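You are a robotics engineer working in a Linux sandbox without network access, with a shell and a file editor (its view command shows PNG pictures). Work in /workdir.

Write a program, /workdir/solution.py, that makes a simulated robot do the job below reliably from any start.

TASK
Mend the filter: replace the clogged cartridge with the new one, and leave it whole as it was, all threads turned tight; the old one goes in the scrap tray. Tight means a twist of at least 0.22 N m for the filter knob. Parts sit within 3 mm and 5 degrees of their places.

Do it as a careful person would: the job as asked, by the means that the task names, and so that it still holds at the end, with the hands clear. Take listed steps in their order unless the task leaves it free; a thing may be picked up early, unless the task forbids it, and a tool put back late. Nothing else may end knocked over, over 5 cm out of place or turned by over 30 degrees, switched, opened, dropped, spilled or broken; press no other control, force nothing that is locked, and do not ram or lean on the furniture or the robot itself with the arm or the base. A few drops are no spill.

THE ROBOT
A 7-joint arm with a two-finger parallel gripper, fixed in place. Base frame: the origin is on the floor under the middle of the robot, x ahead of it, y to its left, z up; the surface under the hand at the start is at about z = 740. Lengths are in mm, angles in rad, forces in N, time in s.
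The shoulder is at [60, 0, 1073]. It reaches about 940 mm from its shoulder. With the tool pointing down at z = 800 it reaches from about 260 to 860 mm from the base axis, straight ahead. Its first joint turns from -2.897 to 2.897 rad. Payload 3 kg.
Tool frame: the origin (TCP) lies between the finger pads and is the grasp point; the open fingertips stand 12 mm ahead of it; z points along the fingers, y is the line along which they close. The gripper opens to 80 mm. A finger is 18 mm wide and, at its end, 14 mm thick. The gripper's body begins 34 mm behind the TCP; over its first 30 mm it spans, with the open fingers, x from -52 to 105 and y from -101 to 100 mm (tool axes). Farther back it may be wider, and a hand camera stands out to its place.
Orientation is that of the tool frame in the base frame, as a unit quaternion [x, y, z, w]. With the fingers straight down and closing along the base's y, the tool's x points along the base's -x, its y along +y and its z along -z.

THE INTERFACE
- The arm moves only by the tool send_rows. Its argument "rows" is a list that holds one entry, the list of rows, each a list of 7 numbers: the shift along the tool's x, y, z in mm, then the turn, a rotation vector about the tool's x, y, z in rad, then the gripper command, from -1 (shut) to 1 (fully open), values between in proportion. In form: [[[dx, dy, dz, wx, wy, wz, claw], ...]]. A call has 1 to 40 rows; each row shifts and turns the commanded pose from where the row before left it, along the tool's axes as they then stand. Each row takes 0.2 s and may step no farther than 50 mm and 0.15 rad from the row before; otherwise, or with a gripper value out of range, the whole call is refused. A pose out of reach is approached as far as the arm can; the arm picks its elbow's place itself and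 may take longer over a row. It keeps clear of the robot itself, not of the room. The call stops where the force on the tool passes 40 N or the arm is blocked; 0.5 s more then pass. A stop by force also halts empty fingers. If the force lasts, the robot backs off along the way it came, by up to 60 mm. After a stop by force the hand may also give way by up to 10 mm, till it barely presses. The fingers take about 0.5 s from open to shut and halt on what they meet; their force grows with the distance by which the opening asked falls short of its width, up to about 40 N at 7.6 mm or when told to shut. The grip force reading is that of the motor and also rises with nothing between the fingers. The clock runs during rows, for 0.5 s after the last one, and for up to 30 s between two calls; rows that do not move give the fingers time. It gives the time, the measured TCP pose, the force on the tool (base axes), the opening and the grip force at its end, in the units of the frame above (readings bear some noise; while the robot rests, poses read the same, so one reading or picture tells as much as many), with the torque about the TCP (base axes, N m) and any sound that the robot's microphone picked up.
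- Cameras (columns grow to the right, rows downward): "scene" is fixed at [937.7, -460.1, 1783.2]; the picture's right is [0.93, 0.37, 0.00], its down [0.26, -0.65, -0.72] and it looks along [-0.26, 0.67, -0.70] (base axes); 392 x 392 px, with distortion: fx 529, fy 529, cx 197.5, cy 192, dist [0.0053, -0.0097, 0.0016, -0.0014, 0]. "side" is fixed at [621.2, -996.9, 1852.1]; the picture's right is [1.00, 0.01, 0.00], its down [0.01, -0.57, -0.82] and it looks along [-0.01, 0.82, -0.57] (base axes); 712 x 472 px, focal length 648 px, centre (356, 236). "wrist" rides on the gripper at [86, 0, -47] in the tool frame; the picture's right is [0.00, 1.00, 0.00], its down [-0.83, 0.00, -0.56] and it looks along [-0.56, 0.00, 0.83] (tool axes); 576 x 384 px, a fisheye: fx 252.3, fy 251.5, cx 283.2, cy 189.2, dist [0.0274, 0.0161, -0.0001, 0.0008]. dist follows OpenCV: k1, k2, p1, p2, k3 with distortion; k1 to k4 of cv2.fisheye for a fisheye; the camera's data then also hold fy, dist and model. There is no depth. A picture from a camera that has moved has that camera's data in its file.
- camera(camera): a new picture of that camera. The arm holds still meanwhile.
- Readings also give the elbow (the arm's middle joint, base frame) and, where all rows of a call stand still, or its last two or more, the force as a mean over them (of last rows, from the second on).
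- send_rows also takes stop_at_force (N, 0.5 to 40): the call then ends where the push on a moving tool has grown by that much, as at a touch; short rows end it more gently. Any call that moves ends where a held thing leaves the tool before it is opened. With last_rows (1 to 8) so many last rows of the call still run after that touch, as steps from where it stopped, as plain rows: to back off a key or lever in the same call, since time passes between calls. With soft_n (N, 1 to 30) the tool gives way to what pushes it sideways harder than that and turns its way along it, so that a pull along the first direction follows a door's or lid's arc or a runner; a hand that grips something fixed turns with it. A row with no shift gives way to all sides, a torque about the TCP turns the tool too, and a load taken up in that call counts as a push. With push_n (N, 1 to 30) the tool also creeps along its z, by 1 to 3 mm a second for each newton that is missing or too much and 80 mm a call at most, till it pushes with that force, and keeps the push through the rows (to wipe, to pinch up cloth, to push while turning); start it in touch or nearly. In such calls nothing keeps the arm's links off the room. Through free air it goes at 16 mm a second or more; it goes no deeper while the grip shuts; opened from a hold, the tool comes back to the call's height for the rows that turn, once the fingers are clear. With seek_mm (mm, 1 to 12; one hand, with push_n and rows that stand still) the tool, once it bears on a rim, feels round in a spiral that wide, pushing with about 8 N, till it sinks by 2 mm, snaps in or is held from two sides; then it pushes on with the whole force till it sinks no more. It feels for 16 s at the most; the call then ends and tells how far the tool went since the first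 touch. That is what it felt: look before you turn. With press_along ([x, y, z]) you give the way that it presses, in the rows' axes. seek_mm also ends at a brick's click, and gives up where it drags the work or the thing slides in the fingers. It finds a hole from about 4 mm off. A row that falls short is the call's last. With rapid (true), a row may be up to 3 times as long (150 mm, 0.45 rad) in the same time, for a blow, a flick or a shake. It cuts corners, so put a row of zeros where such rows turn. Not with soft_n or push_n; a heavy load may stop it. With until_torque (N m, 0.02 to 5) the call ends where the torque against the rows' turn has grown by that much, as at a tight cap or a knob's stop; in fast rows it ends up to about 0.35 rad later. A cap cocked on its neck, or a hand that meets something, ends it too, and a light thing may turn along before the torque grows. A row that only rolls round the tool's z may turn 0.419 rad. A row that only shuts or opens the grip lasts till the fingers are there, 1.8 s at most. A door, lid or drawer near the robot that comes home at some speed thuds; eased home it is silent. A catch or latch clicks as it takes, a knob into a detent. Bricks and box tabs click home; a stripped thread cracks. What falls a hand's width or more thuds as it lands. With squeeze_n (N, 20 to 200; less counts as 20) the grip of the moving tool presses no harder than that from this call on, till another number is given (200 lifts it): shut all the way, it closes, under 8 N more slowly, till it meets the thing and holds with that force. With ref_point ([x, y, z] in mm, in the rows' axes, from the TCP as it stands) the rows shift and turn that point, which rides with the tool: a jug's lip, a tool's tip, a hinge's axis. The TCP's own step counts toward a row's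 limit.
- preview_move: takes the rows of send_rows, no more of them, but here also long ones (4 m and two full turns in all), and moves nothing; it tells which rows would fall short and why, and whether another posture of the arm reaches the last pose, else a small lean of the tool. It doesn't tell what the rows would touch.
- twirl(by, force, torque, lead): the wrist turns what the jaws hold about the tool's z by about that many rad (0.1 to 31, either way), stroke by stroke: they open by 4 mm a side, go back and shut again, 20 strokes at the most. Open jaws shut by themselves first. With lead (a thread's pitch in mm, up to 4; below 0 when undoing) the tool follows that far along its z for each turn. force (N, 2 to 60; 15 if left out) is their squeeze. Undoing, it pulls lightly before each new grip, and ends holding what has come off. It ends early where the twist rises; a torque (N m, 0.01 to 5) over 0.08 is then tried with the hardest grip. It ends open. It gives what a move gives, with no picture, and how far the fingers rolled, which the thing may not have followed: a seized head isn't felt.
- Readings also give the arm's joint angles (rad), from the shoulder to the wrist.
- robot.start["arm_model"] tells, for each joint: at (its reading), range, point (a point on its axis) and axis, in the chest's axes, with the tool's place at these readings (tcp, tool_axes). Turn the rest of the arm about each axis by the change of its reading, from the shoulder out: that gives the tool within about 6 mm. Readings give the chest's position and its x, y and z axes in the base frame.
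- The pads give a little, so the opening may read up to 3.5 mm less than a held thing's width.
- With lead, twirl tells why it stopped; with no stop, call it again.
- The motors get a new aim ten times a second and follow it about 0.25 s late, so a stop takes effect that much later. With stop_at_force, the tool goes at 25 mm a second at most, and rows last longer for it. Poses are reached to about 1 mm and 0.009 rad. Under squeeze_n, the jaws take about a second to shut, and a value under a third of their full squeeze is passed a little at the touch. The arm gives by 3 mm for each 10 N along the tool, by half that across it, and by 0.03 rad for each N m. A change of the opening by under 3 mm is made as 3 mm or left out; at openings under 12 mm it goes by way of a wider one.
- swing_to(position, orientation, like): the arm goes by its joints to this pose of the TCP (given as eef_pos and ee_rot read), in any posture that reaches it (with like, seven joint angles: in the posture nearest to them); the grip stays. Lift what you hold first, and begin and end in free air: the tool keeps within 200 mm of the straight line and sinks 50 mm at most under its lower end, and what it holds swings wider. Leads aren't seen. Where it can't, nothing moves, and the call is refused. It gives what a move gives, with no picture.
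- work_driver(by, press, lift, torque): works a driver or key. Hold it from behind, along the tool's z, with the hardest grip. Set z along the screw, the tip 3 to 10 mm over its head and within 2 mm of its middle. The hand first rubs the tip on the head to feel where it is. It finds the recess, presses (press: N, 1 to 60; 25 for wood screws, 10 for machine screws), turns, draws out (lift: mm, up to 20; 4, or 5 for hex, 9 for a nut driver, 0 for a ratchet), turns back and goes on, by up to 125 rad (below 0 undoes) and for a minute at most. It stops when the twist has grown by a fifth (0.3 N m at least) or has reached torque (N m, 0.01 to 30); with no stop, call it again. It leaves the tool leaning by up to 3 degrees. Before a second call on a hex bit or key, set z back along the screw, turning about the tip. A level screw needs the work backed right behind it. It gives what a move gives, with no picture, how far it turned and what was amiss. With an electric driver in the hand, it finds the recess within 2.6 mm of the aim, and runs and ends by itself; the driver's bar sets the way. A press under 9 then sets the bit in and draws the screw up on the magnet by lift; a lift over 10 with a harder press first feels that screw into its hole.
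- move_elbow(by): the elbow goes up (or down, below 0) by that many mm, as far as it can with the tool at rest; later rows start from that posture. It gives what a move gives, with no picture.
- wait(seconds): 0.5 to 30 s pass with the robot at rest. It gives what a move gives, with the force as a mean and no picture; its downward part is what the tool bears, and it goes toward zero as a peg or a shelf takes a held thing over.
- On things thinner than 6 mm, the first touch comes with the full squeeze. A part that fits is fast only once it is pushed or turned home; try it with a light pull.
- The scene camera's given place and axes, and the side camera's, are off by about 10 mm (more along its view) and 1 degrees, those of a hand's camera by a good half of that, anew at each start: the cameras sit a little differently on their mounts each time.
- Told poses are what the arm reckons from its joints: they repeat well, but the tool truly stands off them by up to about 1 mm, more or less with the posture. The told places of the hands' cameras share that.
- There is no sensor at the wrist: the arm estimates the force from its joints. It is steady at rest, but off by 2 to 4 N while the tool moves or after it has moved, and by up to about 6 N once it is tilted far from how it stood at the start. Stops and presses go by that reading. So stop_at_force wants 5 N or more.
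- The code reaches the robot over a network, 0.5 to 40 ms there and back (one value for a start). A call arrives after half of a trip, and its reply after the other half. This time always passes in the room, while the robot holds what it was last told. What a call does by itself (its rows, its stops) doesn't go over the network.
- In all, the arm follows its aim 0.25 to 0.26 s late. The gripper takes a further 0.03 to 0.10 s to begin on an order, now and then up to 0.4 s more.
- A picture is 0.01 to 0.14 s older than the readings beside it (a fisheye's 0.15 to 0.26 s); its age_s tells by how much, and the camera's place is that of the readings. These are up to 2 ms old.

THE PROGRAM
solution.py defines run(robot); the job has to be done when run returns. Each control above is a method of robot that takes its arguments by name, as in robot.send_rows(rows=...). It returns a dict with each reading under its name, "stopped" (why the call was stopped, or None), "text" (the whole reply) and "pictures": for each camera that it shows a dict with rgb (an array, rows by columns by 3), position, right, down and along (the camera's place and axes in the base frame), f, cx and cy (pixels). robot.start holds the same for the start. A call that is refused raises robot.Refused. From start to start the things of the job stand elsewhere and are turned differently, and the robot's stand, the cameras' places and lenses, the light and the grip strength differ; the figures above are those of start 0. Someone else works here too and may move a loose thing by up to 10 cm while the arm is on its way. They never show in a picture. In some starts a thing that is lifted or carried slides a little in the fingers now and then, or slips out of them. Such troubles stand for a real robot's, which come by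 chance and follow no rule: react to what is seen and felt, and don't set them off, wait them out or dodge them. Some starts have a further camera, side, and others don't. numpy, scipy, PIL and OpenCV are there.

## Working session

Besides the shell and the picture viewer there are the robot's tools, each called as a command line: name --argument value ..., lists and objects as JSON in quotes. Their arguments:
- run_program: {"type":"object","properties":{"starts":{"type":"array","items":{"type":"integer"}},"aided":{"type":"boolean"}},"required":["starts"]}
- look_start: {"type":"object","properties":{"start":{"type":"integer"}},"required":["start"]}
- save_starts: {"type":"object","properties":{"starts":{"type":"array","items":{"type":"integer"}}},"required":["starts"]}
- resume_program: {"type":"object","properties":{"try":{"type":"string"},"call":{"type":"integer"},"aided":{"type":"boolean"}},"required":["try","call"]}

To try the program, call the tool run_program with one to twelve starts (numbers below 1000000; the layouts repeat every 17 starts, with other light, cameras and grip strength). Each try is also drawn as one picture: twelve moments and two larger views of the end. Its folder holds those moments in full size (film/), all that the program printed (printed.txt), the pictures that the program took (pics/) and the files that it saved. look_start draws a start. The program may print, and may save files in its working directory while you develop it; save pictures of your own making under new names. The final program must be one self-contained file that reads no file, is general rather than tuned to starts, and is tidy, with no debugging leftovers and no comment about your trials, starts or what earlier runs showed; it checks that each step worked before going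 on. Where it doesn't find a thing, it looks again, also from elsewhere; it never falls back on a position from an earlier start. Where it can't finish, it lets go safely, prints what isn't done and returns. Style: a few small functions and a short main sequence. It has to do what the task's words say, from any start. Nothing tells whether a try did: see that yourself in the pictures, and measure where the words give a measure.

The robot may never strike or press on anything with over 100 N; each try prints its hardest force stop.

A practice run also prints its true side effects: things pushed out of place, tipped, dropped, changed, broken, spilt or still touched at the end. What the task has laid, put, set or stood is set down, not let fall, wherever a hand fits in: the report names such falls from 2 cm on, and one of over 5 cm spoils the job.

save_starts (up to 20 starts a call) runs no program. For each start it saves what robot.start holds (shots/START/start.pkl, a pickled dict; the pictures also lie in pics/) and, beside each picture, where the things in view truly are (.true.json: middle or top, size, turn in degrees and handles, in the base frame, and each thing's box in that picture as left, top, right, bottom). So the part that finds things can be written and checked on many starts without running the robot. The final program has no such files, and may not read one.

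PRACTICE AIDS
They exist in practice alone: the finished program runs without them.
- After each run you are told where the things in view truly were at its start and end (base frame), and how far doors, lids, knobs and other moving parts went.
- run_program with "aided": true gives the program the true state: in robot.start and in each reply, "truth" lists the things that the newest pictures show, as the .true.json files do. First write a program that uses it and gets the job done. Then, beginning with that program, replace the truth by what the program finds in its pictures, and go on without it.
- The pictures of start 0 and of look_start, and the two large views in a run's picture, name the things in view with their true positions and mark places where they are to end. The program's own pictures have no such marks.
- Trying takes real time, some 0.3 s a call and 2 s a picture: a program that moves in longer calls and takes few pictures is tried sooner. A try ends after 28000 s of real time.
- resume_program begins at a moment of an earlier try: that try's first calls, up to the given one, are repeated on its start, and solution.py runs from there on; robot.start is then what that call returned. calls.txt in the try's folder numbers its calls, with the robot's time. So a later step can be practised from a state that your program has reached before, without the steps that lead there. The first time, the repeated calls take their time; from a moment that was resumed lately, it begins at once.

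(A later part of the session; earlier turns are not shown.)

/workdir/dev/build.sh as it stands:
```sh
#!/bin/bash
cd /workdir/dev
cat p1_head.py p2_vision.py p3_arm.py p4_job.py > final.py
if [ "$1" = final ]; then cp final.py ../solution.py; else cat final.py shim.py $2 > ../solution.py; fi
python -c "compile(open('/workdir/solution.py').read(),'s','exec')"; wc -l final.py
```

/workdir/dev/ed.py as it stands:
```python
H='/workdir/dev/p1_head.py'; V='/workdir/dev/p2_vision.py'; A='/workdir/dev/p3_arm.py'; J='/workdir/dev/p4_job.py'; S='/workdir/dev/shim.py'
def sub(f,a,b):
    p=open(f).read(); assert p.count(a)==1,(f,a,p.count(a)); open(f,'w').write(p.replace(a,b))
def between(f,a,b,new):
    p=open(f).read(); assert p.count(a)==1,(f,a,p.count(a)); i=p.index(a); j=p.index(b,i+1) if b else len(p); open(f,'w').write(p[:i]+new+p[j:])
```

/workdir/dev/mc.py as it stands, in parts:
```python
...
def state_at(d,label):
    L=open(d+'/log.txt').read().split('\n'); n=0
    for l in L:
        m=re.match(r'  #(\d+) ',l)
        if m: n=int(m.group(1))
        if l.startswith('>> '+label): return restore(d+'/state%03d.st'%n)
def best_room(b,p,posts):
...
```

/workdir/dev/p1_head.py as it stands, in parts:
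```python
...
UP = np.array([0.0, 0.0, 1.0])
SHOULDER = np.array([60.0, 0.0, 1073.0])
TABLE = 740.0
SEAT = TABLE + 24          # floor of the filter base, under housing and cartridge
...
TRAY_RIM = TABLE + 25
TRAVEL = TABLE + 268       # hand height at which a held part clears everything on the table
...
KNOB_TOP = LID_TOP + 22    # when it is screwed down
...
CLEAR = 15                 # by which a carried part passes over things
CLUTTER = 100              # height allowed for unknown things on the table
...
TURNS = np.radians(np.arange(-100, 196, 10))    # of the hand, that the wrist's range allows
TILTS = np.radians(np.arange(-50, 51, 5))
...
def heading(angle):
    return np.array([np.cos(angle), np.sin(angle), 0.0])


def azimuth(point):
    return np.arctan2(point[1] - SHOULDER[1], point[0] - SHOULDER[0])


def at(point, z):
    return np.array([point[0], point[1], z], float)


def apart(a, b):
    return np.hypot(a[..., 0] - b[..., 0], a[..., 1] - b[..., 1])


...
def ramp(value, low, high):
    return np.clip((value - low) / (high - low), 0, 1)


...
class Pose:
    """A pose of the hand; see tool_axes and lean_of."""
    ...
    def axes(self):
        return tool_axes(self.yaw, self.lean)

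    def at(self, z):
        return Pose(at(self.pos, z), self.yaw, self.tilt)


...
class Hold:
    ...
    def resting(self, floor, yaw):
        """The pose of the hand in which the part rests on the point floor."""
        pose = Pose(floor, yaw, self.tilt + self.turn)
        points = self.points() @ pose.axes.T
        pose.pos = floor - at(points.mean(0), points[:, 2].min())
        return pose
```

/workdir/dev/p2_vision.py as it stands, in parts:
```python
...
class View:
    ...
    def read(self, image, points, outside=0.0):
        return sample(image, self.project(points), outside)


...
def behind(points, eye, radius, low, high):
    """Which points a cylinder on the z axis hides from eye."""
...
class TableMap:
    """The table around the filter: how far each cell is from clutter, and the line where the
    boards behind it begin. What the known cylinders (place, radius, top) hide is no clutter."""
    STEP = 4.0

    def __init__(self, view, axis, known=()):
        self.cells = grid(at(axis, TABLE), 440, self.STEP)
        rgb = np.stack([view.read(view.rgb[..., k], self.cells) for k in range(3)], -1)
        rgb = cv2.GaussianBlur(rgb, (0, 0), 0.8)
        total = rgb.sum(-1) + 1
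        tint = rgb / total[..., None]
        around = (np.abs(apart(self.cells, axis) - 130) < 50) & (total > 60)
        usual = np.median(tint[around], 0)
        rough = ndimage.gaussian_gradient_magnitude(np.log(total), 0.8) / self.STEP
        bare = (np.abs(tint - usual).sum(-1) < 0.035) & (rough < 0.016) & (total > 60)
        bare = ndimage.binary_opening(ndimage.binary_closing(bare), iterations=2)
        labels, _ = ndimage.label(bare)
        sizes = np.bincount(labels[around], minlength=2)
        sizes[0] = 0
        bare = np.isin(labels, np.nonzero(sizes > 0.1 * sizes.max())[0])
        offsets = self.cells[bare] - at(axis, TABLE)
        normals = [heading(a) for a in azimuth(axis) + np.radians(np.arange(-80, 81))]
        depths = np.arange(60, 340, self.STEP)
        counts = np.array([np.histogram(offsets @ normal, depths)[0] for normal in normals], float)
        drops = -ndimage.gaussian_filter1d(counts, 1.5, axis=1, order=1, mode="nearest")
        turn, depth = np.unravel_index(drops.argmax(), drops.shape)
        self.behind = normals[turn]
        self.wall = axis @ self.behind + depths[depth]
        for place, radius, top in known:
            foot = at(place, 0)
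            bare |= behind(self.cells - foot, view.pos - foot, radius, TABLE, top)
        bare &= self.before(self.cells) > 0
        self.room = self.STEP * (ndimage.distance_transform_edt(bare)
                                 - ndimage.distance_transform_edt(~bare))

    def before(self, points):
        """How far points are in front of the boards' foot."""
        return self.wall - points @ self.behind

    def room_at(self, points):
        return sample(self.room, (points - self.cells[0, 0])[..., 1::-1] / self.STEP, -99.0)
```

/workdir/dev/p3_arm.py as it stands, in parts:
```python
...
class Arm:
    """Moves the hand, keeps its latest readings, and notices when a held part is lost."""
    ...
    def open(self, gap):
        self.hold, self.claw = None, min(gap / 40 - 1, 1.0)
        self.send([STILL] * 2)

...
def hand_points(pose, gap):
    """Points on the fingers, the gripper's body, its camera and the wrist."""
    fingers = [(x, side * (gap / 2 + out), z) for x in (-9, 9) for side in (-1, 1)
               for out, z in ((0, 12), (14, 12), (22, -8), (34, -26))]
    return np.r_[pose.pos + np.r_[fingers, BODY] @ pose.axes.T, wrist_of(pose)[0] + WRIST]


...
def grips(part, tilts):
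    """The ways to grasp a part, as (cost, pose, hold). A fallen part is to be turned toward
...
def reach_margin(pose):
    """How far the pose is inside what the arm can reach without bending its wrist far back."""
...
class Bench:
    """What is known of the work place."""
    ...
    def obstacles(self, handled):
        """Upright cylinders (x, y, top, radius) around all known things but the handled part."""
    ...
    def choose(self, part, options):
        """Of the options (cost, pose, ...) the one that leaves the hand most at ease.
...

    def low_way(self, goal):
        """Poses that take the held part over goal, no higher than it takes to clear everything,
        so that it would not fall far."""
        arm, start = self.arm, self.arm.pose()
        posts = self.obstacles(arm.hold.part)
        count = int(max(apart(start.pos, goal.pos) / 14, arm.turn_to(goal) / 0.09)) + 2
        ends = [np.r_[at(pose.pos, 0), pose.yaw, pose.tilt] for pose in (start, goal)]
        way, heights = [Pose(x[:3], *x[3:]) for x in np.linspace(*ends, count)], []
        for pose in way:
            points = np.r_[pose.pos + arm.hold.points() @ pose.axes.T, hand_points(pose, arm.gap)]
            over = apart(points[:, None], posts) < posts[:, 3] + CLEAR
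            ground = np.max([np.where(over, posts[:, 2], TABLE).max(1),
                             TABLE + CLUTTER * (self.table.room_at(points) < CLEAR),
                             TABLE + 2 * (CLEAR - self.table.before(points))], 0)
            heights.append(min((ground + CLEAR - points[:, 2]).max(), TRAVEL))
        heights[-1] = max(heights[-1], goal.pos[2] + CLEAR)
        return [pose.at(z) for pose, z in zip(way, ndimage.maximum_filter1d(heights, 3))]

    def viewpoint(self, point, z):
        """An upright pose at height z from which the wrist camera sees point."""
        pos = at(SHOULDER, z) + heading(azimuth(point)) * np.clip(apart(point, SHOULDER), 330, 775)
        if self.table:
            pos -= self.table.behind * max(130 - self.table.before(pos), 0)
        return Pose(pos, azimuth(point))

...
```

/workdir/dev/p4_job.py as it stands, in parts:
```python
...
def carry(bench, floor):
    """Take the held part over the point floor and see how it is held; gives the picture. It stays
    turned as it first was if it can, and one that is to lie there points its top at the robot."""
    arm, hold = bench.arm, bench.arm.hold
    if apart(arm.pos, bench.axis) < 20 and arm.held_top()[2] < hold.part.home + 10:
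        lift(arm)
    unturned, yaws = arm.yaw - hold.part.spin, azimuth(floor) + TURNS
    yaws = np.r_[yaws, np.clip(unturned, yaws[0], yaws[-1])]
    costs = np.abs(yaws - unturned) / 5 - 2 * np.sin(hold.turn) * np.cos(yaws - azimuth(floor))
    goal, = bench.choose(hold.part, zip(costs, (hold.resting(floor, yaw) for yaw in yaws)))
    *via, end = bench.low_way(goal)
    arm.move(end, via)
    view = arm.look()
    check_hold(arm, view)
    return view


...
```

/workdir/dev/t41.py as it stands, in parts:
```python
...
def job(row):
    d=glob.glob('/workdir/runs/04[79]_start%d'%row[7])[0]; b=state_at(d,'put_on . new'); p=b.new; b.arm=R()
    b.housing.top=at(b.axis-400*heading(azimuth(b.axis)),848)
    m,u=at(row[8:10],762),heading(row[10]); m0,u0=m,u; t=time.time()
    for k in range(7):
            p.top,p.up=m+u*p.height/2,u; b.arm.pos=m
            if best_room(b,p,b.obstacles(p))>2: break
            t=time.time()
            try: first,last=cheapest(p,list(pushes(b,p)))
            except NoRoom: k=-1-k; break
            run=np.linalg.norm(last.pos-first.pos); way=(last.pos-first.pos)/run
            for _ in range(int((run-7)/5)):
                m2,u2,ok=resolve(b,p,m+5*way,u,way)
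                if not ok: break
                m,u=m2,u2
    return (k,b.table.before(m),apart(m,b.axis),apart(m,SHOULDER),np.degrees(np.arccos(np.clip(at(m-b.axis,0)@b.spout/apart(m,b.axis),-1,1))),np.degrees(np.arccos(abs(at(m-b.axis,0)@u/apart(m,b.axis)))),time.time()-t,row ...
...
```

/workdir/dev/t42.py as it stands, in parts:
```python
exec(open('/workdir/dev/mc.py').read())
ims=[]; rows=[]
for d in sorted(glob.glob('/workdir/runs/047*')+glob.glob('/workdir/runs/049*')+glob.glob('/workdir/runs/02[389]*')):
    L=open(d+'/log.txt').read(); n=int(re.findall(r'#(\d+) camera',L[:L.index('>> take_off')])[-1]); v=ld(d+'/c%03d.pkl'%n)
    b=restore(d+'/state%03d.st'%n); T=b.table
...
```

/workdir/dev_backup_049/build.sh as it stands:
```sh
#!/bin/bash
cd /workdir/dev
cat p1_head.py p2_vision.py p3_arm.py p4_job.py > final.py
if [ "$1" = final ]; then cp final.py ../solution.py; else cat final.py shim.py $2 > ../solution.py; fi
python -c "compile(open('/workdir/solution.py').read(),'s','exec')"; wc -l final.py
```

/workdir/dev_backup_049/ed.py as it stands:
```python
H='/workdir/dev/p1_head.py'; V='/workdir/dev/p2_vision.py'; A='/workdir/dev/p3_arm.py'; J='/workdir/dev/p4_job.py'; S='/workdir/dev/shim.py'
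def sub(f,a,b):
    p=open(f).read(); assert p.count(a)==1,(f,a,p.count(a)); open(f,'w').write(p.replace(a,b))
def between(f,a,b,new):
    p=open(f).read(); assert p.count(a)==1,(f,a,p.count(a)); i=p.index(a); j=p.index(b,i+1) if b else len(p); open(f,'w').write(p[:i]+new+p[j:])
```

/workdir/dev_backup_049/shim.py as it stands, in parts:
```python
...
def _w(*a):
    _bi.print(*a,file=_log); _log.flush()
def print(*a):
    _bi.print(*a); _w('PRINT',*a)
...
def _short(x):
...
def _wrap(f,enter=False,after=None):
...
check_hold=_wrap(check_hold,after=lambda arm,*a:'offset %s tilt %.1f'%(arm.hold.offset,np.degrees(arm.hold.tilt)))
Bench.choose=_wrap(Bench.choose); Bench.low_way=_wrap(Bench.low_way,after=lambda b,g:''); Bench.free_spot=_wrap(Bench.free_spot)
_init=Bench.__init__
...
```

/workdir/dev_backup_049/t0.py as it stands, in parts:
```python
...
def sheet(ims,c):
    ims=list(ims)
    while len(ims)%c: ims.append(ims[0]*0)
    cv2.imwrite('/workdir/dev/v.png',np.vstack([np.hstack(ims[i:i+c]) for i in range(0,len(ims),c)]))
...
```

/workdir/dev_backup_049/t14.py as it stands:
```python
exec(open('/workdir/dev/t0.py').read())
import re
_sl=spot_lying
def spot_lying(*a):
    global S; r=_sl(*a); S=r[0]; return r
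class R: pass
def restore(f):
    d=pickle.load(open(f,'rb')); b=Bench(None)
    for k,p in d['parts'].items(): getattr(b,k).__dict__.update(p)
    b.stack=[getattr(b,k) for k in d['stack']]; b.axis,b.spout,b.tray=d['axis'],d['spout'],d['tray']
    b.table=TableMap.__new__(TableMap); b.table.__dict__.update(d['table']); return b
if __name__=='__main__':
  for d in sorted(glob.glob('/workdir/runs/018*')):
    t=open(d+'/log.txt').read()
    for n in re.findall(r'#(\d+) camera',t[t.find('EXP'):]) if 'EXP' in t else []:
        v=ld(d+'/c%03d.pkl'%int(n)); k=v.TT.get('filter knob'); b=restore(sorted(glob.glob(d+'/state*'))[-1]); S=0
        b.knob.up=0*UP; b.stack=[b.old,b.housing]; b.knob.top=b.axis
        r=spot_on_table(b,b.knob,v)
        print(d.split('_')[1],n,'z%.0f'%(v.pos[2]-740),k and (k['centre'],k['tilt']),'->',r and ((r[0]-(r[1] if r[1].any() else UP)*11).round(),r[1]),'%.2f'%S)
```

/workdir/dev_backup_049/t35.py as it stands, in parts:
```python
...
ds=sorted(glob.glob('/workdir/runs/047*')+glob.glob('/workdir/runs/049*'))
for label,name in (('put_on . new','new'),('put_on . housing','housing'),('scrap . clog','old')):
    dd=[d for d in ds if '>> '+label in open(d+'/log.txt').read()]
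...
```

View /workdir/dev/v.png

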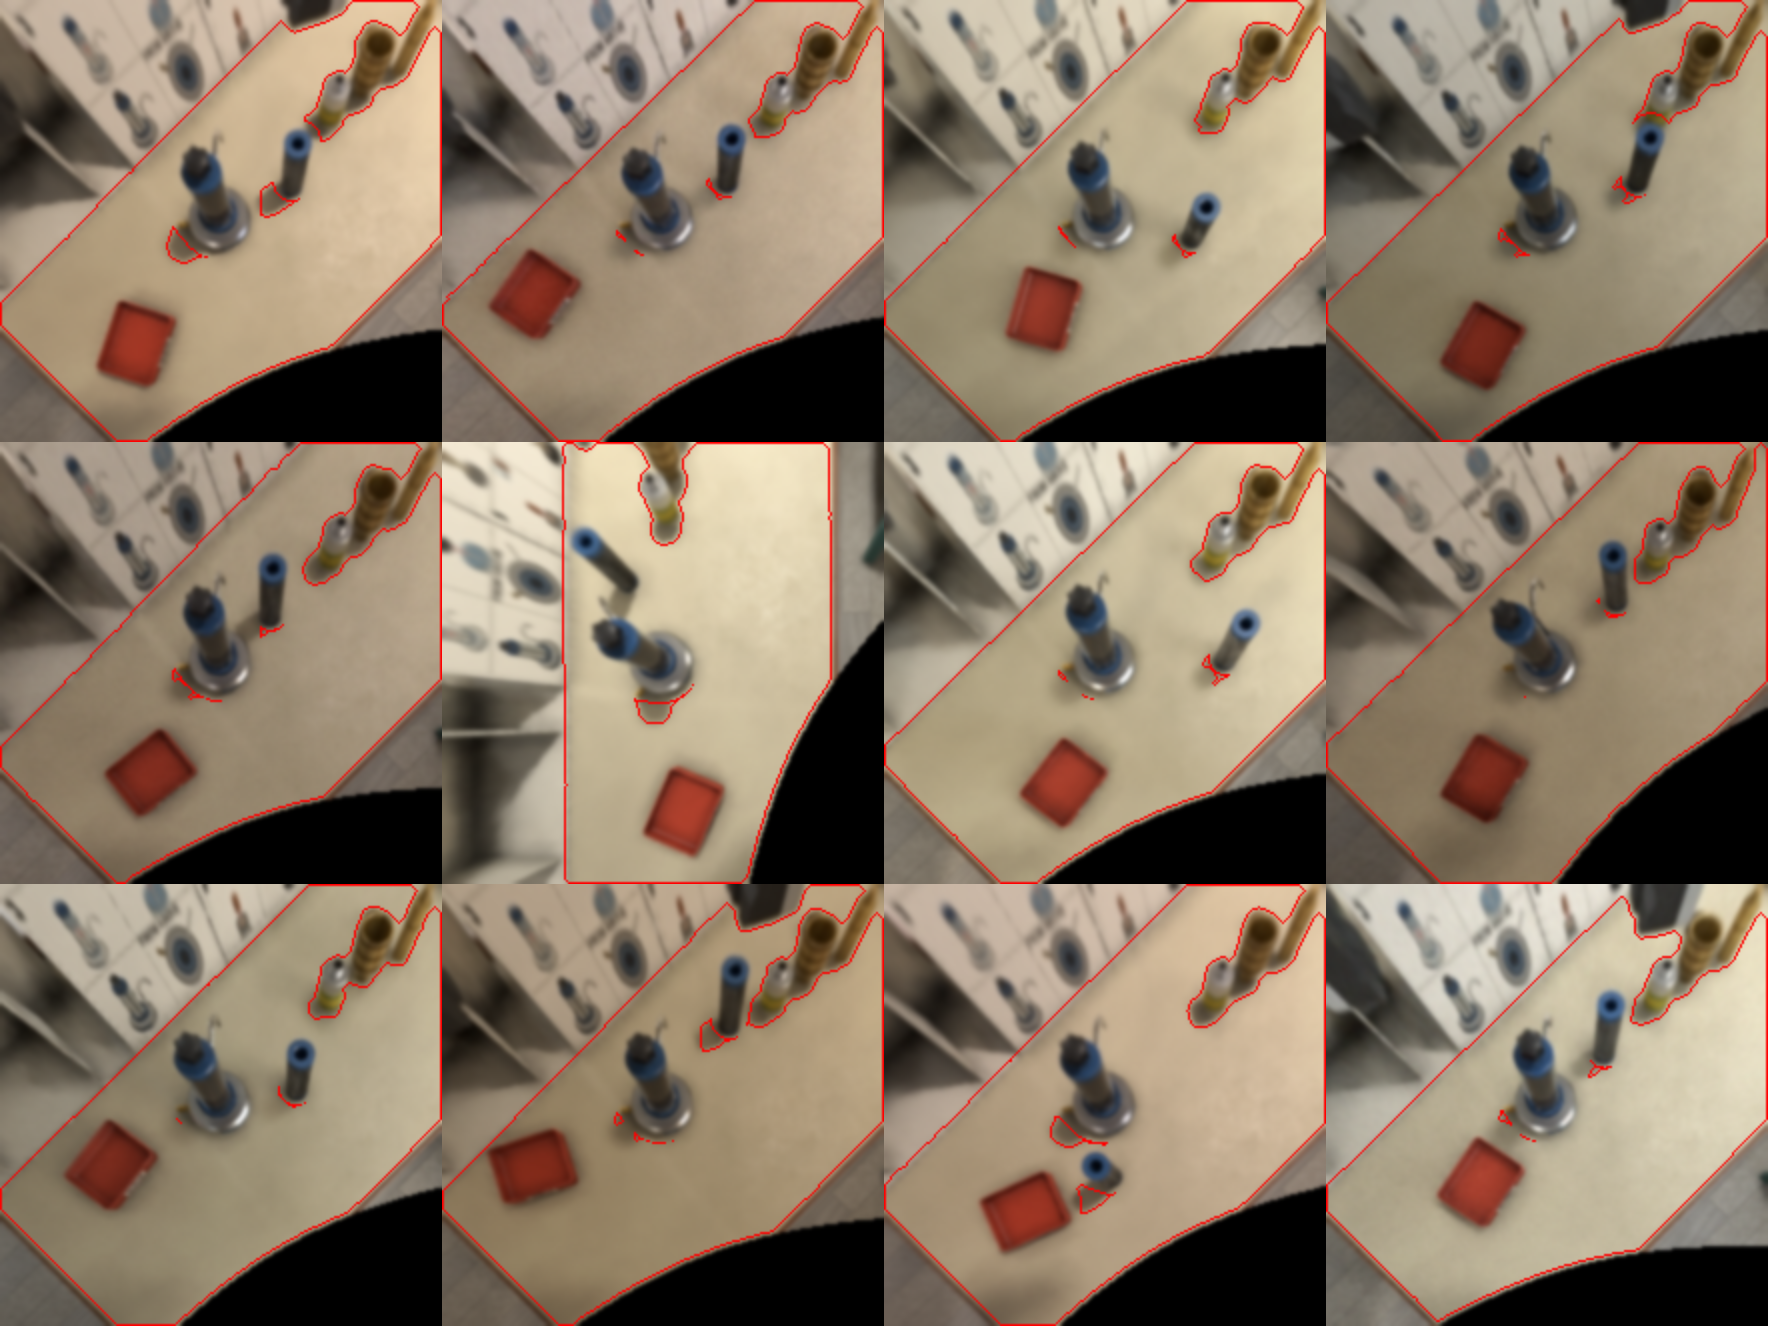

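```bash
cd /workdir/dev && python - <<'EOF'
from ed import *
sub(V,'''    boards behind it begin. What the known cylinders (place, radius, top) hide is no clutter."""''',
'''    boards behind it begin. What known cylinders (place, radius, top) hide or shade is no clutter."""''')
sub(V,'''        usual = np.median(tint[around], 0)
''','''        unusual = np.abs(tint - np.median(tint[around], 0)).sum(-1)
''')
sub(V,'''(np.abs(tint - usual).sum(-1) < 0.035)''','''(unusual < 0.035)''')
sub(V,'''        for place, radius, top in known:
            foot = at(place, 0)
            bare |= behind(self.cells - foot, view.pos - foot, radius, TABLE, top)
        bare &= self.before(self.cells) > 0
''','''        shady = np.zeros_like(bare)
        for place, radius, top in known:
            foot = at(place, 0)
            bare |= behind(self.cells - foot, view.pos - foot, radius, TABLE, top)
            shady |= (apart(self.cells, place) < radius + 75) & (unusual < 0.1)
        patches, _ = ndimage.label(~bare)
        bare |= ~np.isin(patches, patches[~shady])
        bare &= self.before(self.cells) > 0
''')
between(A,'    def low_way(self, goal):','    def viewpoint','''    def low_way(self, goal, bow):
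        """Poses that take the held part over goal, on a way bowed sideways by this share of its
        length, and no higher than it takes to clear everything, so that it would not fall far."""
        arm, start = self.arm, self.arm.pose()
        posts, aside = self.obstacles(arm.hold.part), 4 * bow * np.cross(UP, goal.pos - start.pos)
        length = apart(start.pos, goal.pos) * np.hypot(1, 4 * bow)
        first, last = (np.r_[at(pose.pos, 0), pose.yaw, pose.tilt] for pose in (start, goal))
        way, heights = [], []
        for share in np.linspace(0, 1, int(max(length / 14, arm.turn_to(goal) / 0.09)) + 2):
            x = first + share * (last - first)
            pose = Pose(x[:3] + share * (1 - share) * aside, *x[3:])
            points = np.r_[pose.pos + arm.hold.points() @ pose.axes.T, hand_points(pose, arm.gap)]
            over = apart(points[:, None], posts) < posts[:, 3] + CLEAR
            ground = np.max([np.where(over, posts[:, 2], TABLE + 8).max(1),
                             TABLE + CLUTTER * (self.table.room_at(points) < CLEAR),
                             TABLE + 2 * (CLEAR - self.table.before(points))], 0)
            way.append(pose)
            heights.append(min((ground + CLEAR - points[:, 2]).max(), TRAVEL))
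        heights[-1] = max(heights[-1], goal.pos[2] + CLEAR)
        return [pose.at(z) for pose, z in zip(way, ndimage.maximum_filter1d(heights, 3))]

    def hazard(self, way):
        """How far and how high a way takes the held part, most of all near the spout: the hand
        could not get at a part that tumbled there."""
        points = np.array([pose.pos for pose in way])
        falls = np.maximum(points[:, 2] - TABLE - self.arm.hold.part.height, 10)
        cornered = ramp(apart(points, self.axis + 130 * self.spout), 200, 60)
        strained = np.array([reach_margin(pose) < -8 for pose in way])
        return apart(points[1:], points[:-1]) @ (falls * (0.1 + cornered) + 1000 * strained)[1:]

''')
sub(J,'''    *via, end = bench.low_way(goal)
''','''    *via, end = min((bench.low_way(goal, bow) for bow in BOWS), key=bench.hazard)
''')
sub(H,'''STILL = ''','''BOWS = (0, -0.25, 0.25, -0.5, 0.5, -0.8, 0.8)         # of the ways on which a part may be carried
STILL = ''')
sub(S,"Bench.low_way=_wrap(Bench.low_way,after=lambda b,g:''); ","")
open(S,'a').write('''_mv=Arm.move
def _mv2(s,pose,via=(),within=3.0):
    if len(via):
        P=np.array([p.pos for p in [*via,pose]]); c=at(P[-1]-P[0],0); _w('   = way bow %.0f:'%max(np.cross(c/(np.linalg.norm(c)+1e-9),P-P[0])[:,2],key=abs),_short([*via,pose]))
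    return _mv(s,pose,via,within)
Arm.move=_mv2
''')
EOF
./build.sh dev; cat > t43.py <<'EOF'
exec(open('/workdir/dev/mc.py').read())
class FA:
    def pose(s): return Pose(s.pos,s.yaw,s.tilt)
    def turn_to(s,pose): return np.hypot(pose.yaw-s.yaw,np.linalg.norm(pose.lean-s.pose().lean))
def plan(b,p,floor):
    pose,hold=b.choose(p,grips(p,TILTS)); a=b.arm=FA(); a.pos,a.yaw,a.tilt,a.hold,a.gap=pose.pos,pose.yaw,pose.tilt,hold,p.width
    if p in b.stack: b.stack.remove(p)
    unturned,yaws=a.yaw-p.spin,azimuth(floor)+TURNS; yaws=np.r_[yaws,np.clip(unturned,yaws[0],yaws[-1])]
    goal,=b.choose(p,zip(np.abs(yaws-unturned)/5,(hold.resting(floor,y) for y in yaws)))
    t=time.time(); W=[b.low_way(goal,w) for w in BOWS]; h=[b.hazard(w) for w in W]
    return W[int(np.argmin(h))],h,time.time()-t
ims=[]
for d in sorted(glob.glob('/workdir/runs/047*')+glob.glob('/workdir/runs/049*'))[:24]:
    L=open(d+'/log.txt').read(); n=int(re.findall(r'#(\d+) camera',L[:L.index('>> take_off')])[-1]); v=ld(d+'/c%03d.pkl'%n); b0=restore(d+'/state%03d.st'%n)
    T=TableMap(v,b0.axis,[(b0.axis,80,KNOB_TOP),(b0.new.top,34,b0.new.top[2]),(b0.tray.mean(0),100,TRAY_RIM)])
    b=state_at(d,'put_on . new'); p=b.new; b.table=T
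    az=azimuth(b.axis); n=300; k=0.5
    f=lambda q:(int(n/2-k*((q[:2]-b.axis[:2])@heading(az+np.pi/2)[:2])),int(n/2-k*((q[:2]-b.axis[:2])@heading(az)[:2])))
    v,u=np.indices((n,n)); P=at(b.axis,TABLE)+((n/2-u)/k)[...,None]*heading(az+np.pi/2)+((n/2-v)/k)[...,None]*heading(az)
    im=np.where((b.table.room_at(P)>0)[...,None],[200,220,230],[90,90,90]).astype(np.uint8); im[np.abs(apart(P,SHOULDER)-800)<1]=(0,0,255)
    for x in b.obstacles(None): cv2.circle(im,f(x),max(int(x[3]*k),1),(200,80,0),1)
    cv2.putText(im,d.split('start')[1],(5,15),0,.5,(0,255,255))
    for label,name in (('put_on . new','new'),('put_on . hous','housing'),('scrap . clog','old')):
        if '>> '+label not in L: continue
        b1=state_at(d,label); b1.table=T; p=getattr(b1,name)
        if name=='old': p.top=at(b1.axis,p.home)
        way,h,t=plan(b1,p,b1.tray.mean(0) if name=='old' else at(b1.axis,SEAT))
        for q in way:
            s=np.clip((q.pos[2]-TABLE-p.height-10)/110,0,1); cv2.circle(im,f(q.pos),2 if name=='new' else 1,(0,int(170*(1-s)),int(255*s)),-1)
        if name=='new': print(d.split('start')[1],'%.1fs'%t,np.round(np.array(h)/1000),' '.join('%.0f'%(q.pos[2]-740) for q in way))
    ims.append(im)
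sheet(ims,6)
EOF
python t43.py
```

```text
1400 final.py
70007 0.2s [21. 13. 20. 20. 13. 22. 13.] 115 115 115 115 115 115 115 115 115 115 115 115 115 115 115 115 115 115 115 125 131 131 131 140 140 140 151 175 192 253 253 253 253 253
70011 0.1s [ 10.  15.   7. 161.   6. 271.   6.] 115 115 115 115 115 115 115 115 115 115 115 115 115 115 130 130 130 130 130 130 130 115 140 140 140 140 140 173 253 253 253 253 253
70012 0.1s [  7.  10.   5.  13.   5. 177.   5.] 115 115 115 115 115 115 115 115 115 115 115 115 115 115 115 115 115 115 115 140 140 140 140 140 140 253 253 253 253 253
70013 0.1s [ 11.  16.   8.  21.   7. 141.   7.] 115 115 115 115 115 127 127 127 127 127 127 127 127 127 140 140 140 140 140 140 253 253 253 253 253 253
70014 0.1s [ 12.  18.   8. 134.  10. 224.  10.] 115 115 115 115 115 115 140 148 148 148 148 159 253 253 253 253 253
70015 0.1s [5. 5. 5. 6. 5. 7. 6.] 115 115 115 140 140 140 140 253 253 253 253 253
70016 0.2s [ 16.  21.  10.  17.   8. 225.   8.] 125 125 125 115 115 115 115 115 115 115 115 115 115 115 115 115 115 115 115 115 115 115 115 115 115 115 115 115 115 115 115 115 115 115 115 115 115 115 115 122 122 122 140 140 140 171 171 253 253 253 253 253
70017 0.1s [ 9. 12.  7. 17.  5. 21.  6.] 115 115 115 115 115 115 115 115 115 115 115 115 115 115 140 140 140 140 140 140 140 253 253 253 253 253
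70018 0.1s [13. 20.  9. 22.  8. 17.  7.] 115 115 115 115 115 115 115 115 115 115 115 115 115 115 115 115 115 115 115 115 129 129 129 129 129 129 129 129 129 129 129 129 129 129 129 129 140 140 140 140 173 253 253 253 253 253
70019 0.2s [  8.  11.   6. 104.   5. 284.   5.] 115 115 115 115 115 115 115 115 115 115 115 115 115 115 115 115 130 130 130 130 130 130 130 130 130 130 130 130 130 115 140 140 140 140 140 253 253 253 253 253
70020 0.2s [ 20.  22.  11.  12.  15. 105.  17.] 115 115 115 115 115 115 115 115 118 140 140 140 140 192 253 253 253 253 253 253
70021 0.1s [ 12.  18.   9.  23.   8. 146.   9.] 120 120 120 120 120 120 115 115 115 115 140 140 140 140 140 140 140 253 253 253 253 253 253
81001 0.2s [  8.  11.   6. 104.   5. 284.   5.] 115 115 115 115 115 115 115 115 115 115 115 115 115 115 115 129 129 129 129 129 129 129 129 129 129 129 129 129 129 115 140 140 140 140 140 253 253 253 253 253
81002 0.1s [20. 21. 11. 12. 10. 95. 13.] 115 115 115 115 115 115 115 115 115 115 115 115 115 115 115 115 115 140 140 140 140 140 140 157 175 253 253 253 253 253
81003 0.1s [ 13.  18.  10.  23.   8. 137.   7.] 115 115 115 115 120 120 120 115 115 115 115 132 132 132 132 132 132 132 132 132 132 132 115 140 140 140 140 140 140 253 253 253 253 253
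81004 0.1s [ 10.  14.   8.  95.   7. 199.   7.] 115 115 115 115 115 115 127 127 127 127 127 127 127 127 127 140 140 140 140 140 140 253 253 253 253 253 253
81005 0.1s [ 16.  19.  10.  24.   9. 127.  10.] 124 124 124 124 124 124 124 115 115 115 140 140 140 140 140 140 140 253 253 253 253 253 253
81006 0.2s [21. 13. 20. 21. 13. 22. 13.] 115 115 115 115 115 115 115 115 115 115 115 115 115 115 115 115 115 115 115 125 131 131 131 140 140 140 151 175 192 253 253 253 253 253
81007 0.1s [18. 21. 10. 23. 10. 17. 13.] 115 115 115 115 115 115 115 118 137 137 137 137 137 140 140 140 140 156 175 253 253 253 253 253 253
81008 0.1s [ 13.  19.   9.  99.   8. 217.   7.] 115 115 115 115 115 115 115 115 115 115 115 115 115 130 130 130 130 130 130 130 130 130 130 130 130 130 130 130 130 130 130 130 130 130 130 130 130 140 140 140 169 175 253 253 253 253 253
81009 0.1s [ 20.  22.  19.  11.  10. 107.  11.] 115 115 115 115 115 115 115 115 115 115 115 115 115 115 140 140 140 140 140 140 157 175 253 253 253 253 253
81010 0.1s [ 10.  15.   7. 161.   7. 271.   7.] 115 115 115 115 115 115 215 215 215 215 215 215 215 215 215 215 215 215 215 215 215 215 215 140 140 140 140 173 253 253 253 253 253
81011 0.1s [  7.  10.   5.  13.   5. 178.   5.] 115 115 115 115 115 115 115 115 115 115 115 115 115 115 115 115 115 115 115 140 140 140 140 140 140 253 253 253 253 253
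81012 0.1s [ 11.  16.   8.  21.   7. 152.   6.] 115 115 115 115 115 115 115 115 115 115 115 115 115 115 115 115 115 115 115 115 115 115 115 115 115 115 115 140 140 140 140 140 140 253 253 253 253 253
```

View /workdir/dev/v.png

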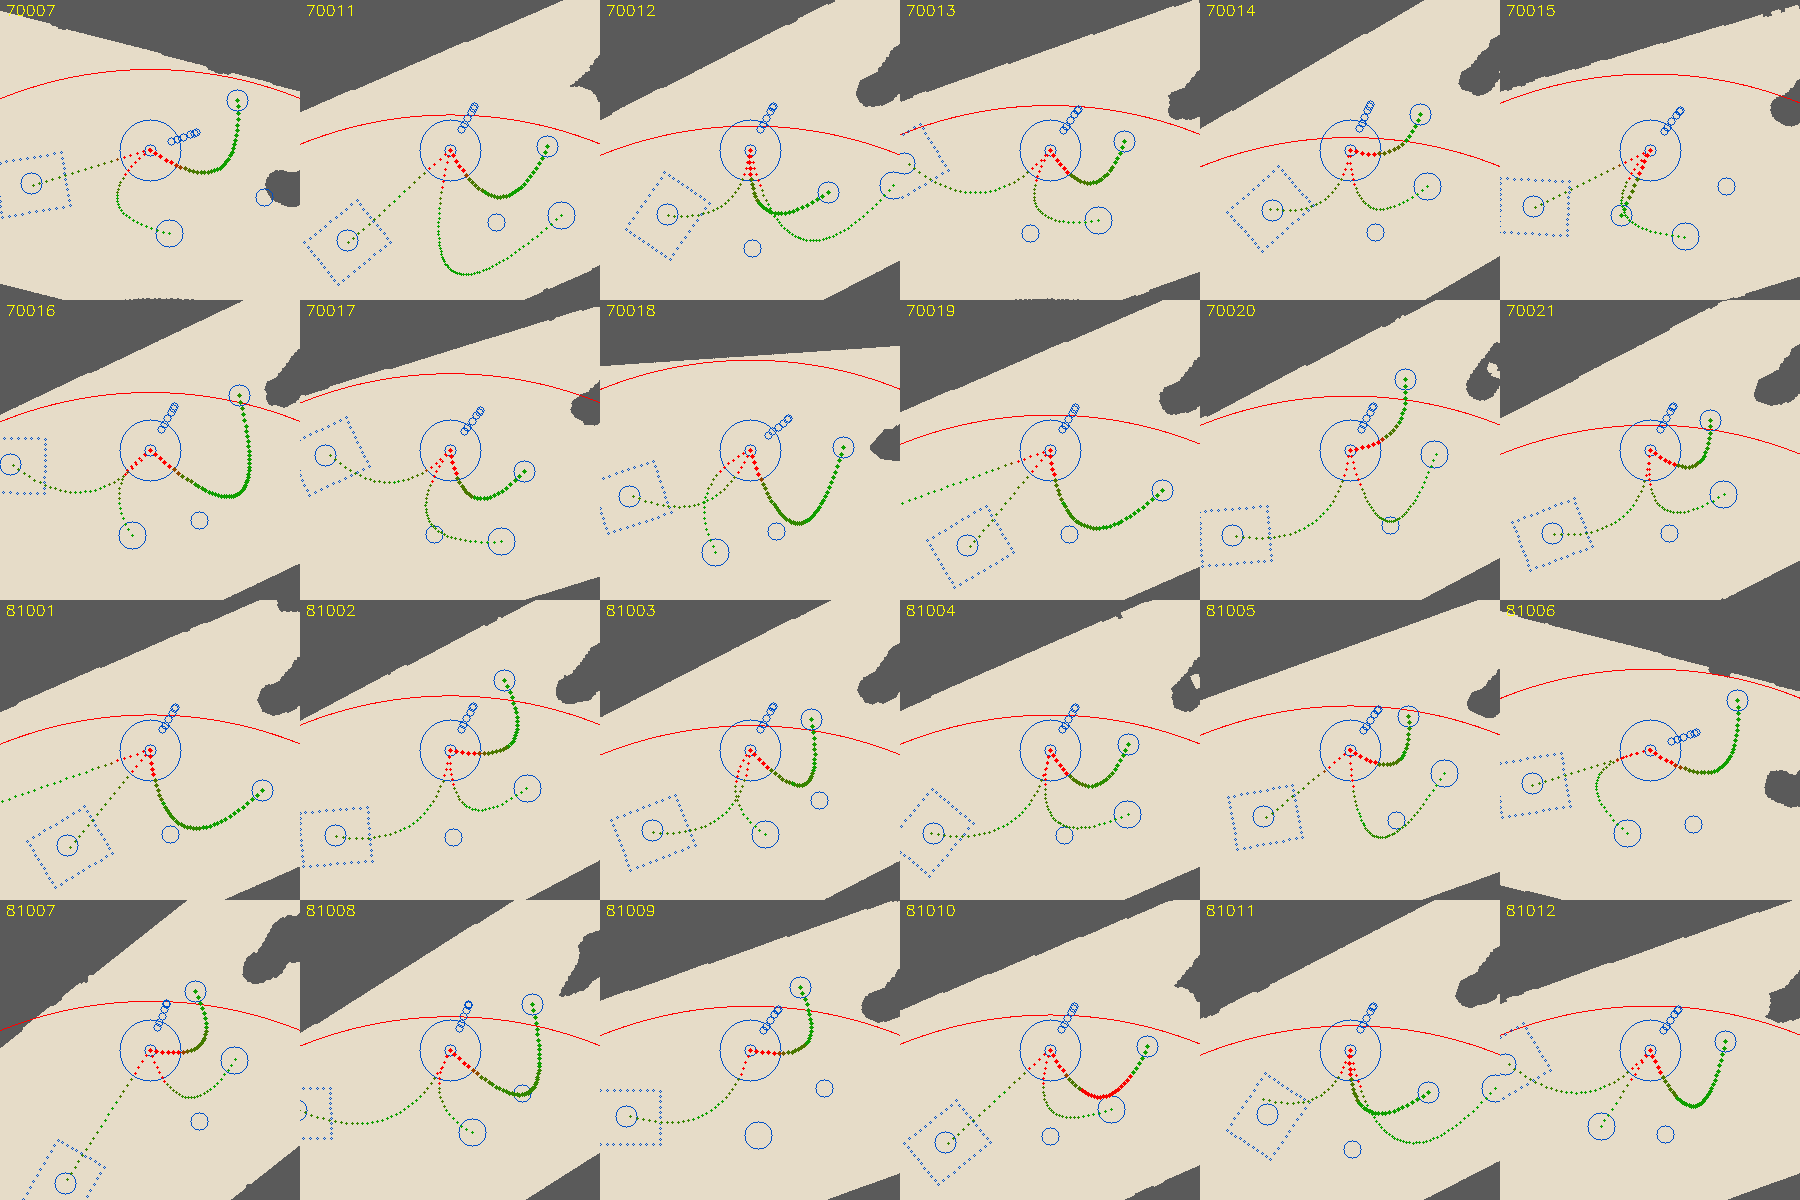

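```bash
cd /workdir/dev && python - <<'EOF'
from ed import *
between(A,'    def hazard(self, way):','    def viewpoint','''    def hazard(self, way):
        """How far and how high a way takes the held part. Height counts most near the spout,
        since the hand could not get at a part that tumbled there."""
        points = np.array([pose.pos for pose in way])
        falls = np.maximum(points[:, 2] - TABLE - self.arm.hold.part.height, 0)
        weights = 0.1 + ramp(apart(points, self.axis + 130 * self.spout), 200, 60)
        strained = np.array([reach_margin(pose) < -8 for pose in way])
        return apart(points[1:], points[:-1]) @ (40 + falls * weights + 1000 * strained)[1:]

''')
sub(H,'BOWS = (0, -0.25, 0.25, -0.5, 0.5, -0.8, 0.8)         # of','BOWS = (0, -0.25, 0.25, -0.5, 0.5)                    # of')
EOF
./build.sh dev; python t43.py | cut -c1-150; grep -h "left the tool" -B3 ../runs/0{23,28,29,47,49}*/log.txt | grep "left the tool\|low_way" | sed 's/.*low_way.*-> /   way /' | cut -c1-170
```

```text
1400 final.py
70007 0.1s [29. 22. 30. 32. 25.] 115 115 115 115 115 115 115 123 138 138 138 138 140 140 140 192 208 253 253 253 253 253
70011 0.1s [ 18.  24.  16. 173.  17.] 115 115 115 115 115 115 115 127 127 127 127 140 140 140 173 173 253 253 253 253 253
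70012 0.1s [15. 18. 14. 23. 15.] 115 115 115 115 115 127 127 127 127 140 140 140 140 173 253 253 253 253 253 253
70013 0.1s [17. 22. 15. 30. 16.] 115 115 127 127 127 127 140 140 140 153 173 253 253 253 253 253 253
70014 0.1s [ 19.  25.  16. 143.  19.] 115 115 115 115 115 115 140 148 148 148 148 159 253 253 253 253 253
70015 0.1s [10. 12. 11. 14. 14.] 115 115 115 140 140 140 140 253 253 253 253 253
70016 0.1s [24. 30. 20. 30. 21.] 115 115 115 115 115 115 115 115 133 133 133 133 133 140 140 155 174 174 253 253 253 253 253
70017 0.1s [15. 19. 14. 26. 14.] 115 115 127 127 127 127 140 140 140 140 153 253 253 253 253 253 253
70018 0.1s [20. 28. 18. 33. 19.] 115 115 115 115 115 115 127 127 127 127 140 140 140 173 173 253 253 253 253 253
70019 0.1s [ 18.  22.  17. 118.  19.] 115 115 115 115 115 115 115 115 115 115 115 115 115 115 115 127 140 140 140 140 173 253 253 253 253 253
70020 0.1s [27. 30. 20. 23. 26.] 115 115 115 115 115 115 115 115 118 140 140 140 140 192 253 253 253 253 253 253
70021 0.1s [18. 24. 15. 31. 16.] 120 125 125 125 140 140 140 140 170 253 253 253 253 253 253
81001 0.1s [ 18.  22.  17. 118.  19.] 115 115 115 115 115 115 115 115 115 115 115 115 115 115 115 127 140 140 140 140 173 253 253 253 253 253
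81002 0.1s [27. 29. 19. 23. 20.] 115 115 115 115 115 115 115 118 130 140 140 140 192 208 253 253 253 253 253
81003 0.1s [18. 25. 16. 31. 16.] 131 131 131 131 140 140 140 151 170 253 253 253 253 253 253
81004 0.1s [ 16.  22.  15. 104.  16.] 115 115 115 127 127 127 140 140 140 153 173 173 253 253 253 253 253
81005 0.1s [21. 26. 16. 32. 17.] 124 126 126 126 140 140 140 152 172 253 253 253 253 253 253
81006 0.1s [29. 22. 29. 33. 24.] 115 115 115 115 115 115 115 123 138 138 138 138 140 140 140 192 208 253 253 253 253 253
81007 0.1s [24. 28. 17. 32. 19.] 115 115 115 117 117 140 140 140 140 156 192 253 253 253 253 253
81008 0.1s [ 20.  28.  18. 110.  19.] 115 115 115 115 115 115 115 115 115 140 140 140 140 157 175 253 253 253 253 253 253
81009 0.1s [26. 29. 27. 20. 20.] 115 115 115 115 115 115 115 115 115 115 115 115 115 115 140 140 140 140 140 140 157 175 253 253 253 253 253
81010 0.1s [ 18.  24.  16. 173.  19.] 115 115 115 115 115 115 115 127 127 127 127 140 140 140 173 173 253 253 253 253 253
81011 0.1s [15. 18. 14. 23. 15.] 115 115 115 115 115 127 127 127 127 140 140 140 140 173 253 253 253 253 253 253
81012 0.1s [17. 23. 15. 30. 16.] 115 115 127 127 127 127 140 140 140 153 173 253 253 253 253 253 253
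   way 114 114 114 114 147 147 149 236 260 260 260 260 260 
  #124 send 37r [ -89.4  141.1 -160.6] c-1.00  t424.6 [673.3, 203.2, 886.9] F [1.4, 1.0, -1.1] Tz 0.09 gap 28.0 STOP stopped in row 13: the held thing left the tool 
   way 208 208 208 208 208 208 208 173 254 254 254 254 254 
  #98 send 40r [  65.6  133.4 -160.6] c-1.00  t364.8 [663.0, 146.9, 873.8] F [0.3, 1.6, -1.6] Tz -0.15 gap 21.7 STOP stopped in row 4: the held thing left the tool 
   way 208 208 208 208 208 208 215 215 254 254 254 254 254 
  #98 send 39r [ -25.6  149.1 -165.5] c-1.00  t362.2 [914.0, 78.4, 887.6] F [0.1, -1.2, -0.8] Tz 0.1 gap 0.0 STOP stopped in row 5: the held thing left the tool 
   way 31 31 31 31 113 113 121 159 163 173 177 177 177 177 
  #154 send 38r [-114.1  127.8 -160.5] c-1.00  t483.8 [749.4, 79.4, 778.5] F [0.6, -1.5, 0.0] Tz -0.05 gap 0.0 STOP stopped in row 9: the held thing left the tool 
   way 207 207 207 207 207 207 207 140 214 214 214 253 253 253 253 
  #98 send 40r [ -67.3  -69.1 -165.3] c-1.00  t374.5 [899.9, 18.2, 872.5] F [1.4, 1.1, -1.1] Tz 0.04 gap 23.8 STOP stopped in row 4: the held thing left the tool 
   way 207 207 207 207 207 207 207 140 208 214 253 253 253 253 253 
  #112 send 40r [ -58.5  -59.6 -192.9] c-1.00  t412.0 [877.9, 42.5, 946.6] F [-0.6, -0.1, -2.0] Tz -0.11 gap 23.4 STOP stopped in row 15: the held thing left the tool hea
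   way 115 115 115 127 148 148 149 237 237 261 261 261 261 261 
  #164 send 39r [ -37.1  165.8 -161. ] c-1.00  t532.9 [752.0, 58.8, 887.9] F [0.7, 0.8, -0.6] Tz 0.07 gap 29.0 STOP stopped in row 14: the held thing left the tool 
   way 261 261 261 261 261 237 153 148 215 215 215 215 215 213 213 213 213 213 125 115 115 115 115 
  #60 send 40r [  28.1 -118.2  -82.1] c-1.00  t292.4 [773.3, 230.0, 915.1] F [-2.3, -2.9, -2.5] Tz -0.02 gap 30.4 STOP stopped in row 4: the held thing left the tool 
   way 261 261 261 261 261 237 149 215 215 215 215 215 215 215 215 213 213 213 213 125 115 115 115 
  #74 send 40r [  49.3 -113.5  -81.8] c-1.00  t314.2 [774.2, 229.5, 927.2] F [0.9, 0.8, -2.3] Tz -0.08 gap 40.2 STOP stopped in row 5: the held thing left the tool 
   way 253 253 253 253 207 207 207 207 207 207 132 132 132 132 132 132 132 132 132 
  #79 send 40r [109.8  96.8  -7.2] c-1.00  t315.0 [739.2, 265.1, 919.5] F [0.5, 1.0, 0.6] Tz -0.2 gap 0.0 STOP stopped in row 5: the held thing left the tool 
   way 208 208 208 208 208 208 208 208 127 127 141 141 141 173 254 254 254 254 254 
  #114 send 40r [ 55.1 153.9 -58.7] c-1.00  t380.6 [745.6, 25.8, 898.4] F [0.4, 0.5, 0.3] Tz -0.13 gap 0.0 STOP stopped in row 6: the held thing left the tool 
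   way 208 208 208 208 208 208 208 208 215 215 215 254 254 254 254 
  #100 send 40r [ 168.1   80.3 -162.1] c-1.00  t366.4 [622.4, 303.6, 946.6] F [-2.2, -2.0, -0.3] Tz 0.19 gap 0.0 STOP stopped in row 18: the held thing left the tool hear
   way 142 148 148 148 150 155 169 174 179 183 183 183 180 176 174 105 107 108 109 114 117 120 123 126 126 
  #118 send 40r [ -64.    35.4 -111.6] c-1.00  t406.5 [663.2, 146.1, 807.5] F [-0.1, -1.0, -1.8] Tz 0.09 gap 0.0 STOP stopped in row 4: the held thing left the tool 
   way 253 253 253 253 207 207 207 207 207 207 207 207 132 132 132 132 132 132 132 132 132 132 
  #79 send 40r [ 95.3 127.4 -28.3] c-1.00  t326.7 [227.5, 584.3, 893.2] F [0.5, 0.2, 1.9] Tz 0.03 gap 22.8 STOP stopped in row 40: the held thing left the tool 
   way 208 208 208 208 208 208 208 141 254 254 254 254 254 
  #100 send 40r [  68.3   95.6 -161.1] c-1.00  t367.3 [807.8, 122.7, 918.4] F [-0.5, 0.4, 0.7] Tz -0.07 gap 0.0 STOP stopped in row 8: the held thing left the tool stops 
   way 207 207 207 207 207 207 207 140 253 253 253 253 253 
  #113 send 40r [ 108.5   48.2 -160.5] c-1.00  t391.2 [808.1, 122.3, 894.7] F [-0.5, 0.8, 0.1] Tz -0.15 gap 0.0 STOP stopped in row 6: the held thing left the tool stops 
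   way 31 31 31 31 31 102 102 116 163 163 177 177 177 177 
  #218 send 39r [-168.9   32.6 -160.4] c-1.00  t629.0 [668.0, 222.0, 851.8] F [-0.2, 1.0, -0.1] Tz -0.1 gap 0.0 STOP stopped in row 21: the held thing left the tool heard
   way 177 177 177 177 163 163 116 116 111 111 97 97 77 31 
  #41 send 36r [-152.8  -75.1  136.4] c-1.00  t240.5 [368.1, 517.7, 917.7] F [-0.5, 0.5, -1.2] Tz -0.1 gap 15.6 STOP stopped in row 7: the held thing left the tool 
   way 254 254 254 254 254 208 208 208 208 208 208 208 208 127 133 133 133 133 133 133 133 133 133 133 133 
  #80 send 40r [ 56.3 157.5 -48. ] c-1.00  t328.1 [687.0, 292.2, 947.1] F [0.4, 0.9, 0.4] Tz 0.0 gap 23.7 STOP stopped in row 37: the held thing left the tool heard: thud
   way 177 177 177 177 177 163 116 116 116 111 111 97 78 31 
  #41 send 36r [-165.5   26.3  138. ] c-1.00  t249.8 [385.6, 484.6, 906.2] F [-0.1, 0.4, -1.2] Tz 0.02 gap 9.8 STOP stopped in row 11: the held thing left the tool heard:
  #80 send 28r [-63.2  -0.6  53.4] c-1.00 {'stop_at_force': 7} t353.4 [436.8, 385.1, 798.0] F [0.3, -0.9, -3.2] Tz 0.03 gap 17.4 STOP stopped in row 10: the held thing le
   way 52 54 57 57 57 38 48 53 58 64 70 76 82 82 82 81 86 86 
  #98 send 24r [ 52.4  53.8 -56.3] c-1.00  t395.8 [453.2, 319.0, 822.0] F [0.6, -0.4, -3.8] Tz -0.14 gap 14.6 STOP stopped in row 17: the held thing left the tool 
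   way 31 31 31 31 31 102 116 127 163 177 177 177 177 177 
  #146 send 37r [-142.4   96.4 -160.6] c-1.00  t486.9 [387.5, 503.7, 834.3] F [-1.2, -1.8, -1.1] Tz -0.07 gap 20.2 STOP stopped in row 16: the held thing left the tool 
   way 207 207 214 214 214 214 253 253 253 253 253 
  #102 send 35r [  -7.3  135.8 -161. ] c-1.00  t381.0 [815.5, 222.0, 878.7] F [0.9, 0.2, 0.0] Tz -0.11 gap 17.0 STOP stopped in row 5: the held thing left the tool 
   way 254 254 254 254 253 208 208 208 207 207 207 108 108 108 133 133 133 133 133 133 132 132 132 
  #80 send 40r [126.9  79.3  -3.5] c-1.00  t324.4 [561.4, -294.7, 870.8] F [0.4, -1.1, 1.2] Tz 0.27 gap 0.0 STOP stopped in row 40: the held thing left the tool 
   way 253 253 253 253 253 207 207 207 207 207 207 132 132 132 132 132 132 132 132 132 132 
  #84 send 40r [ 71.8 132.   -7. ] c-1.00  t337.6 [704.5, 300.3, 912.1] F [-0.6, -0.1, -3.4] Tz 0.08 gap 22.6 STOP stopped in row 5: the held thing left the tool 
   way 108 195 209 215 215 215 215 215 254 254 254 254 254 
  #119 send 37r [ -92.2  -32.6 -205.4] c-1.00  t414.1 [818.0, 273.8, 954.9] F [1.4, -0.3, -2.3] Tz 0.13 gap 9.6 STOP stopped in row 15: the held thing left the tool heard
   way 207 207 207 207 207 207 207 153 173 253 253 253 253 253 
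  #102 send 40r [  36.9  139.6 -161. ] c-1.00  t381.9 [741.5, 54.2, 905.7] F [-1.0, 0.3, -2.3] Tz -0.02 gap 0.0 STOP stopped in row 7: the held thing left the tool 
```

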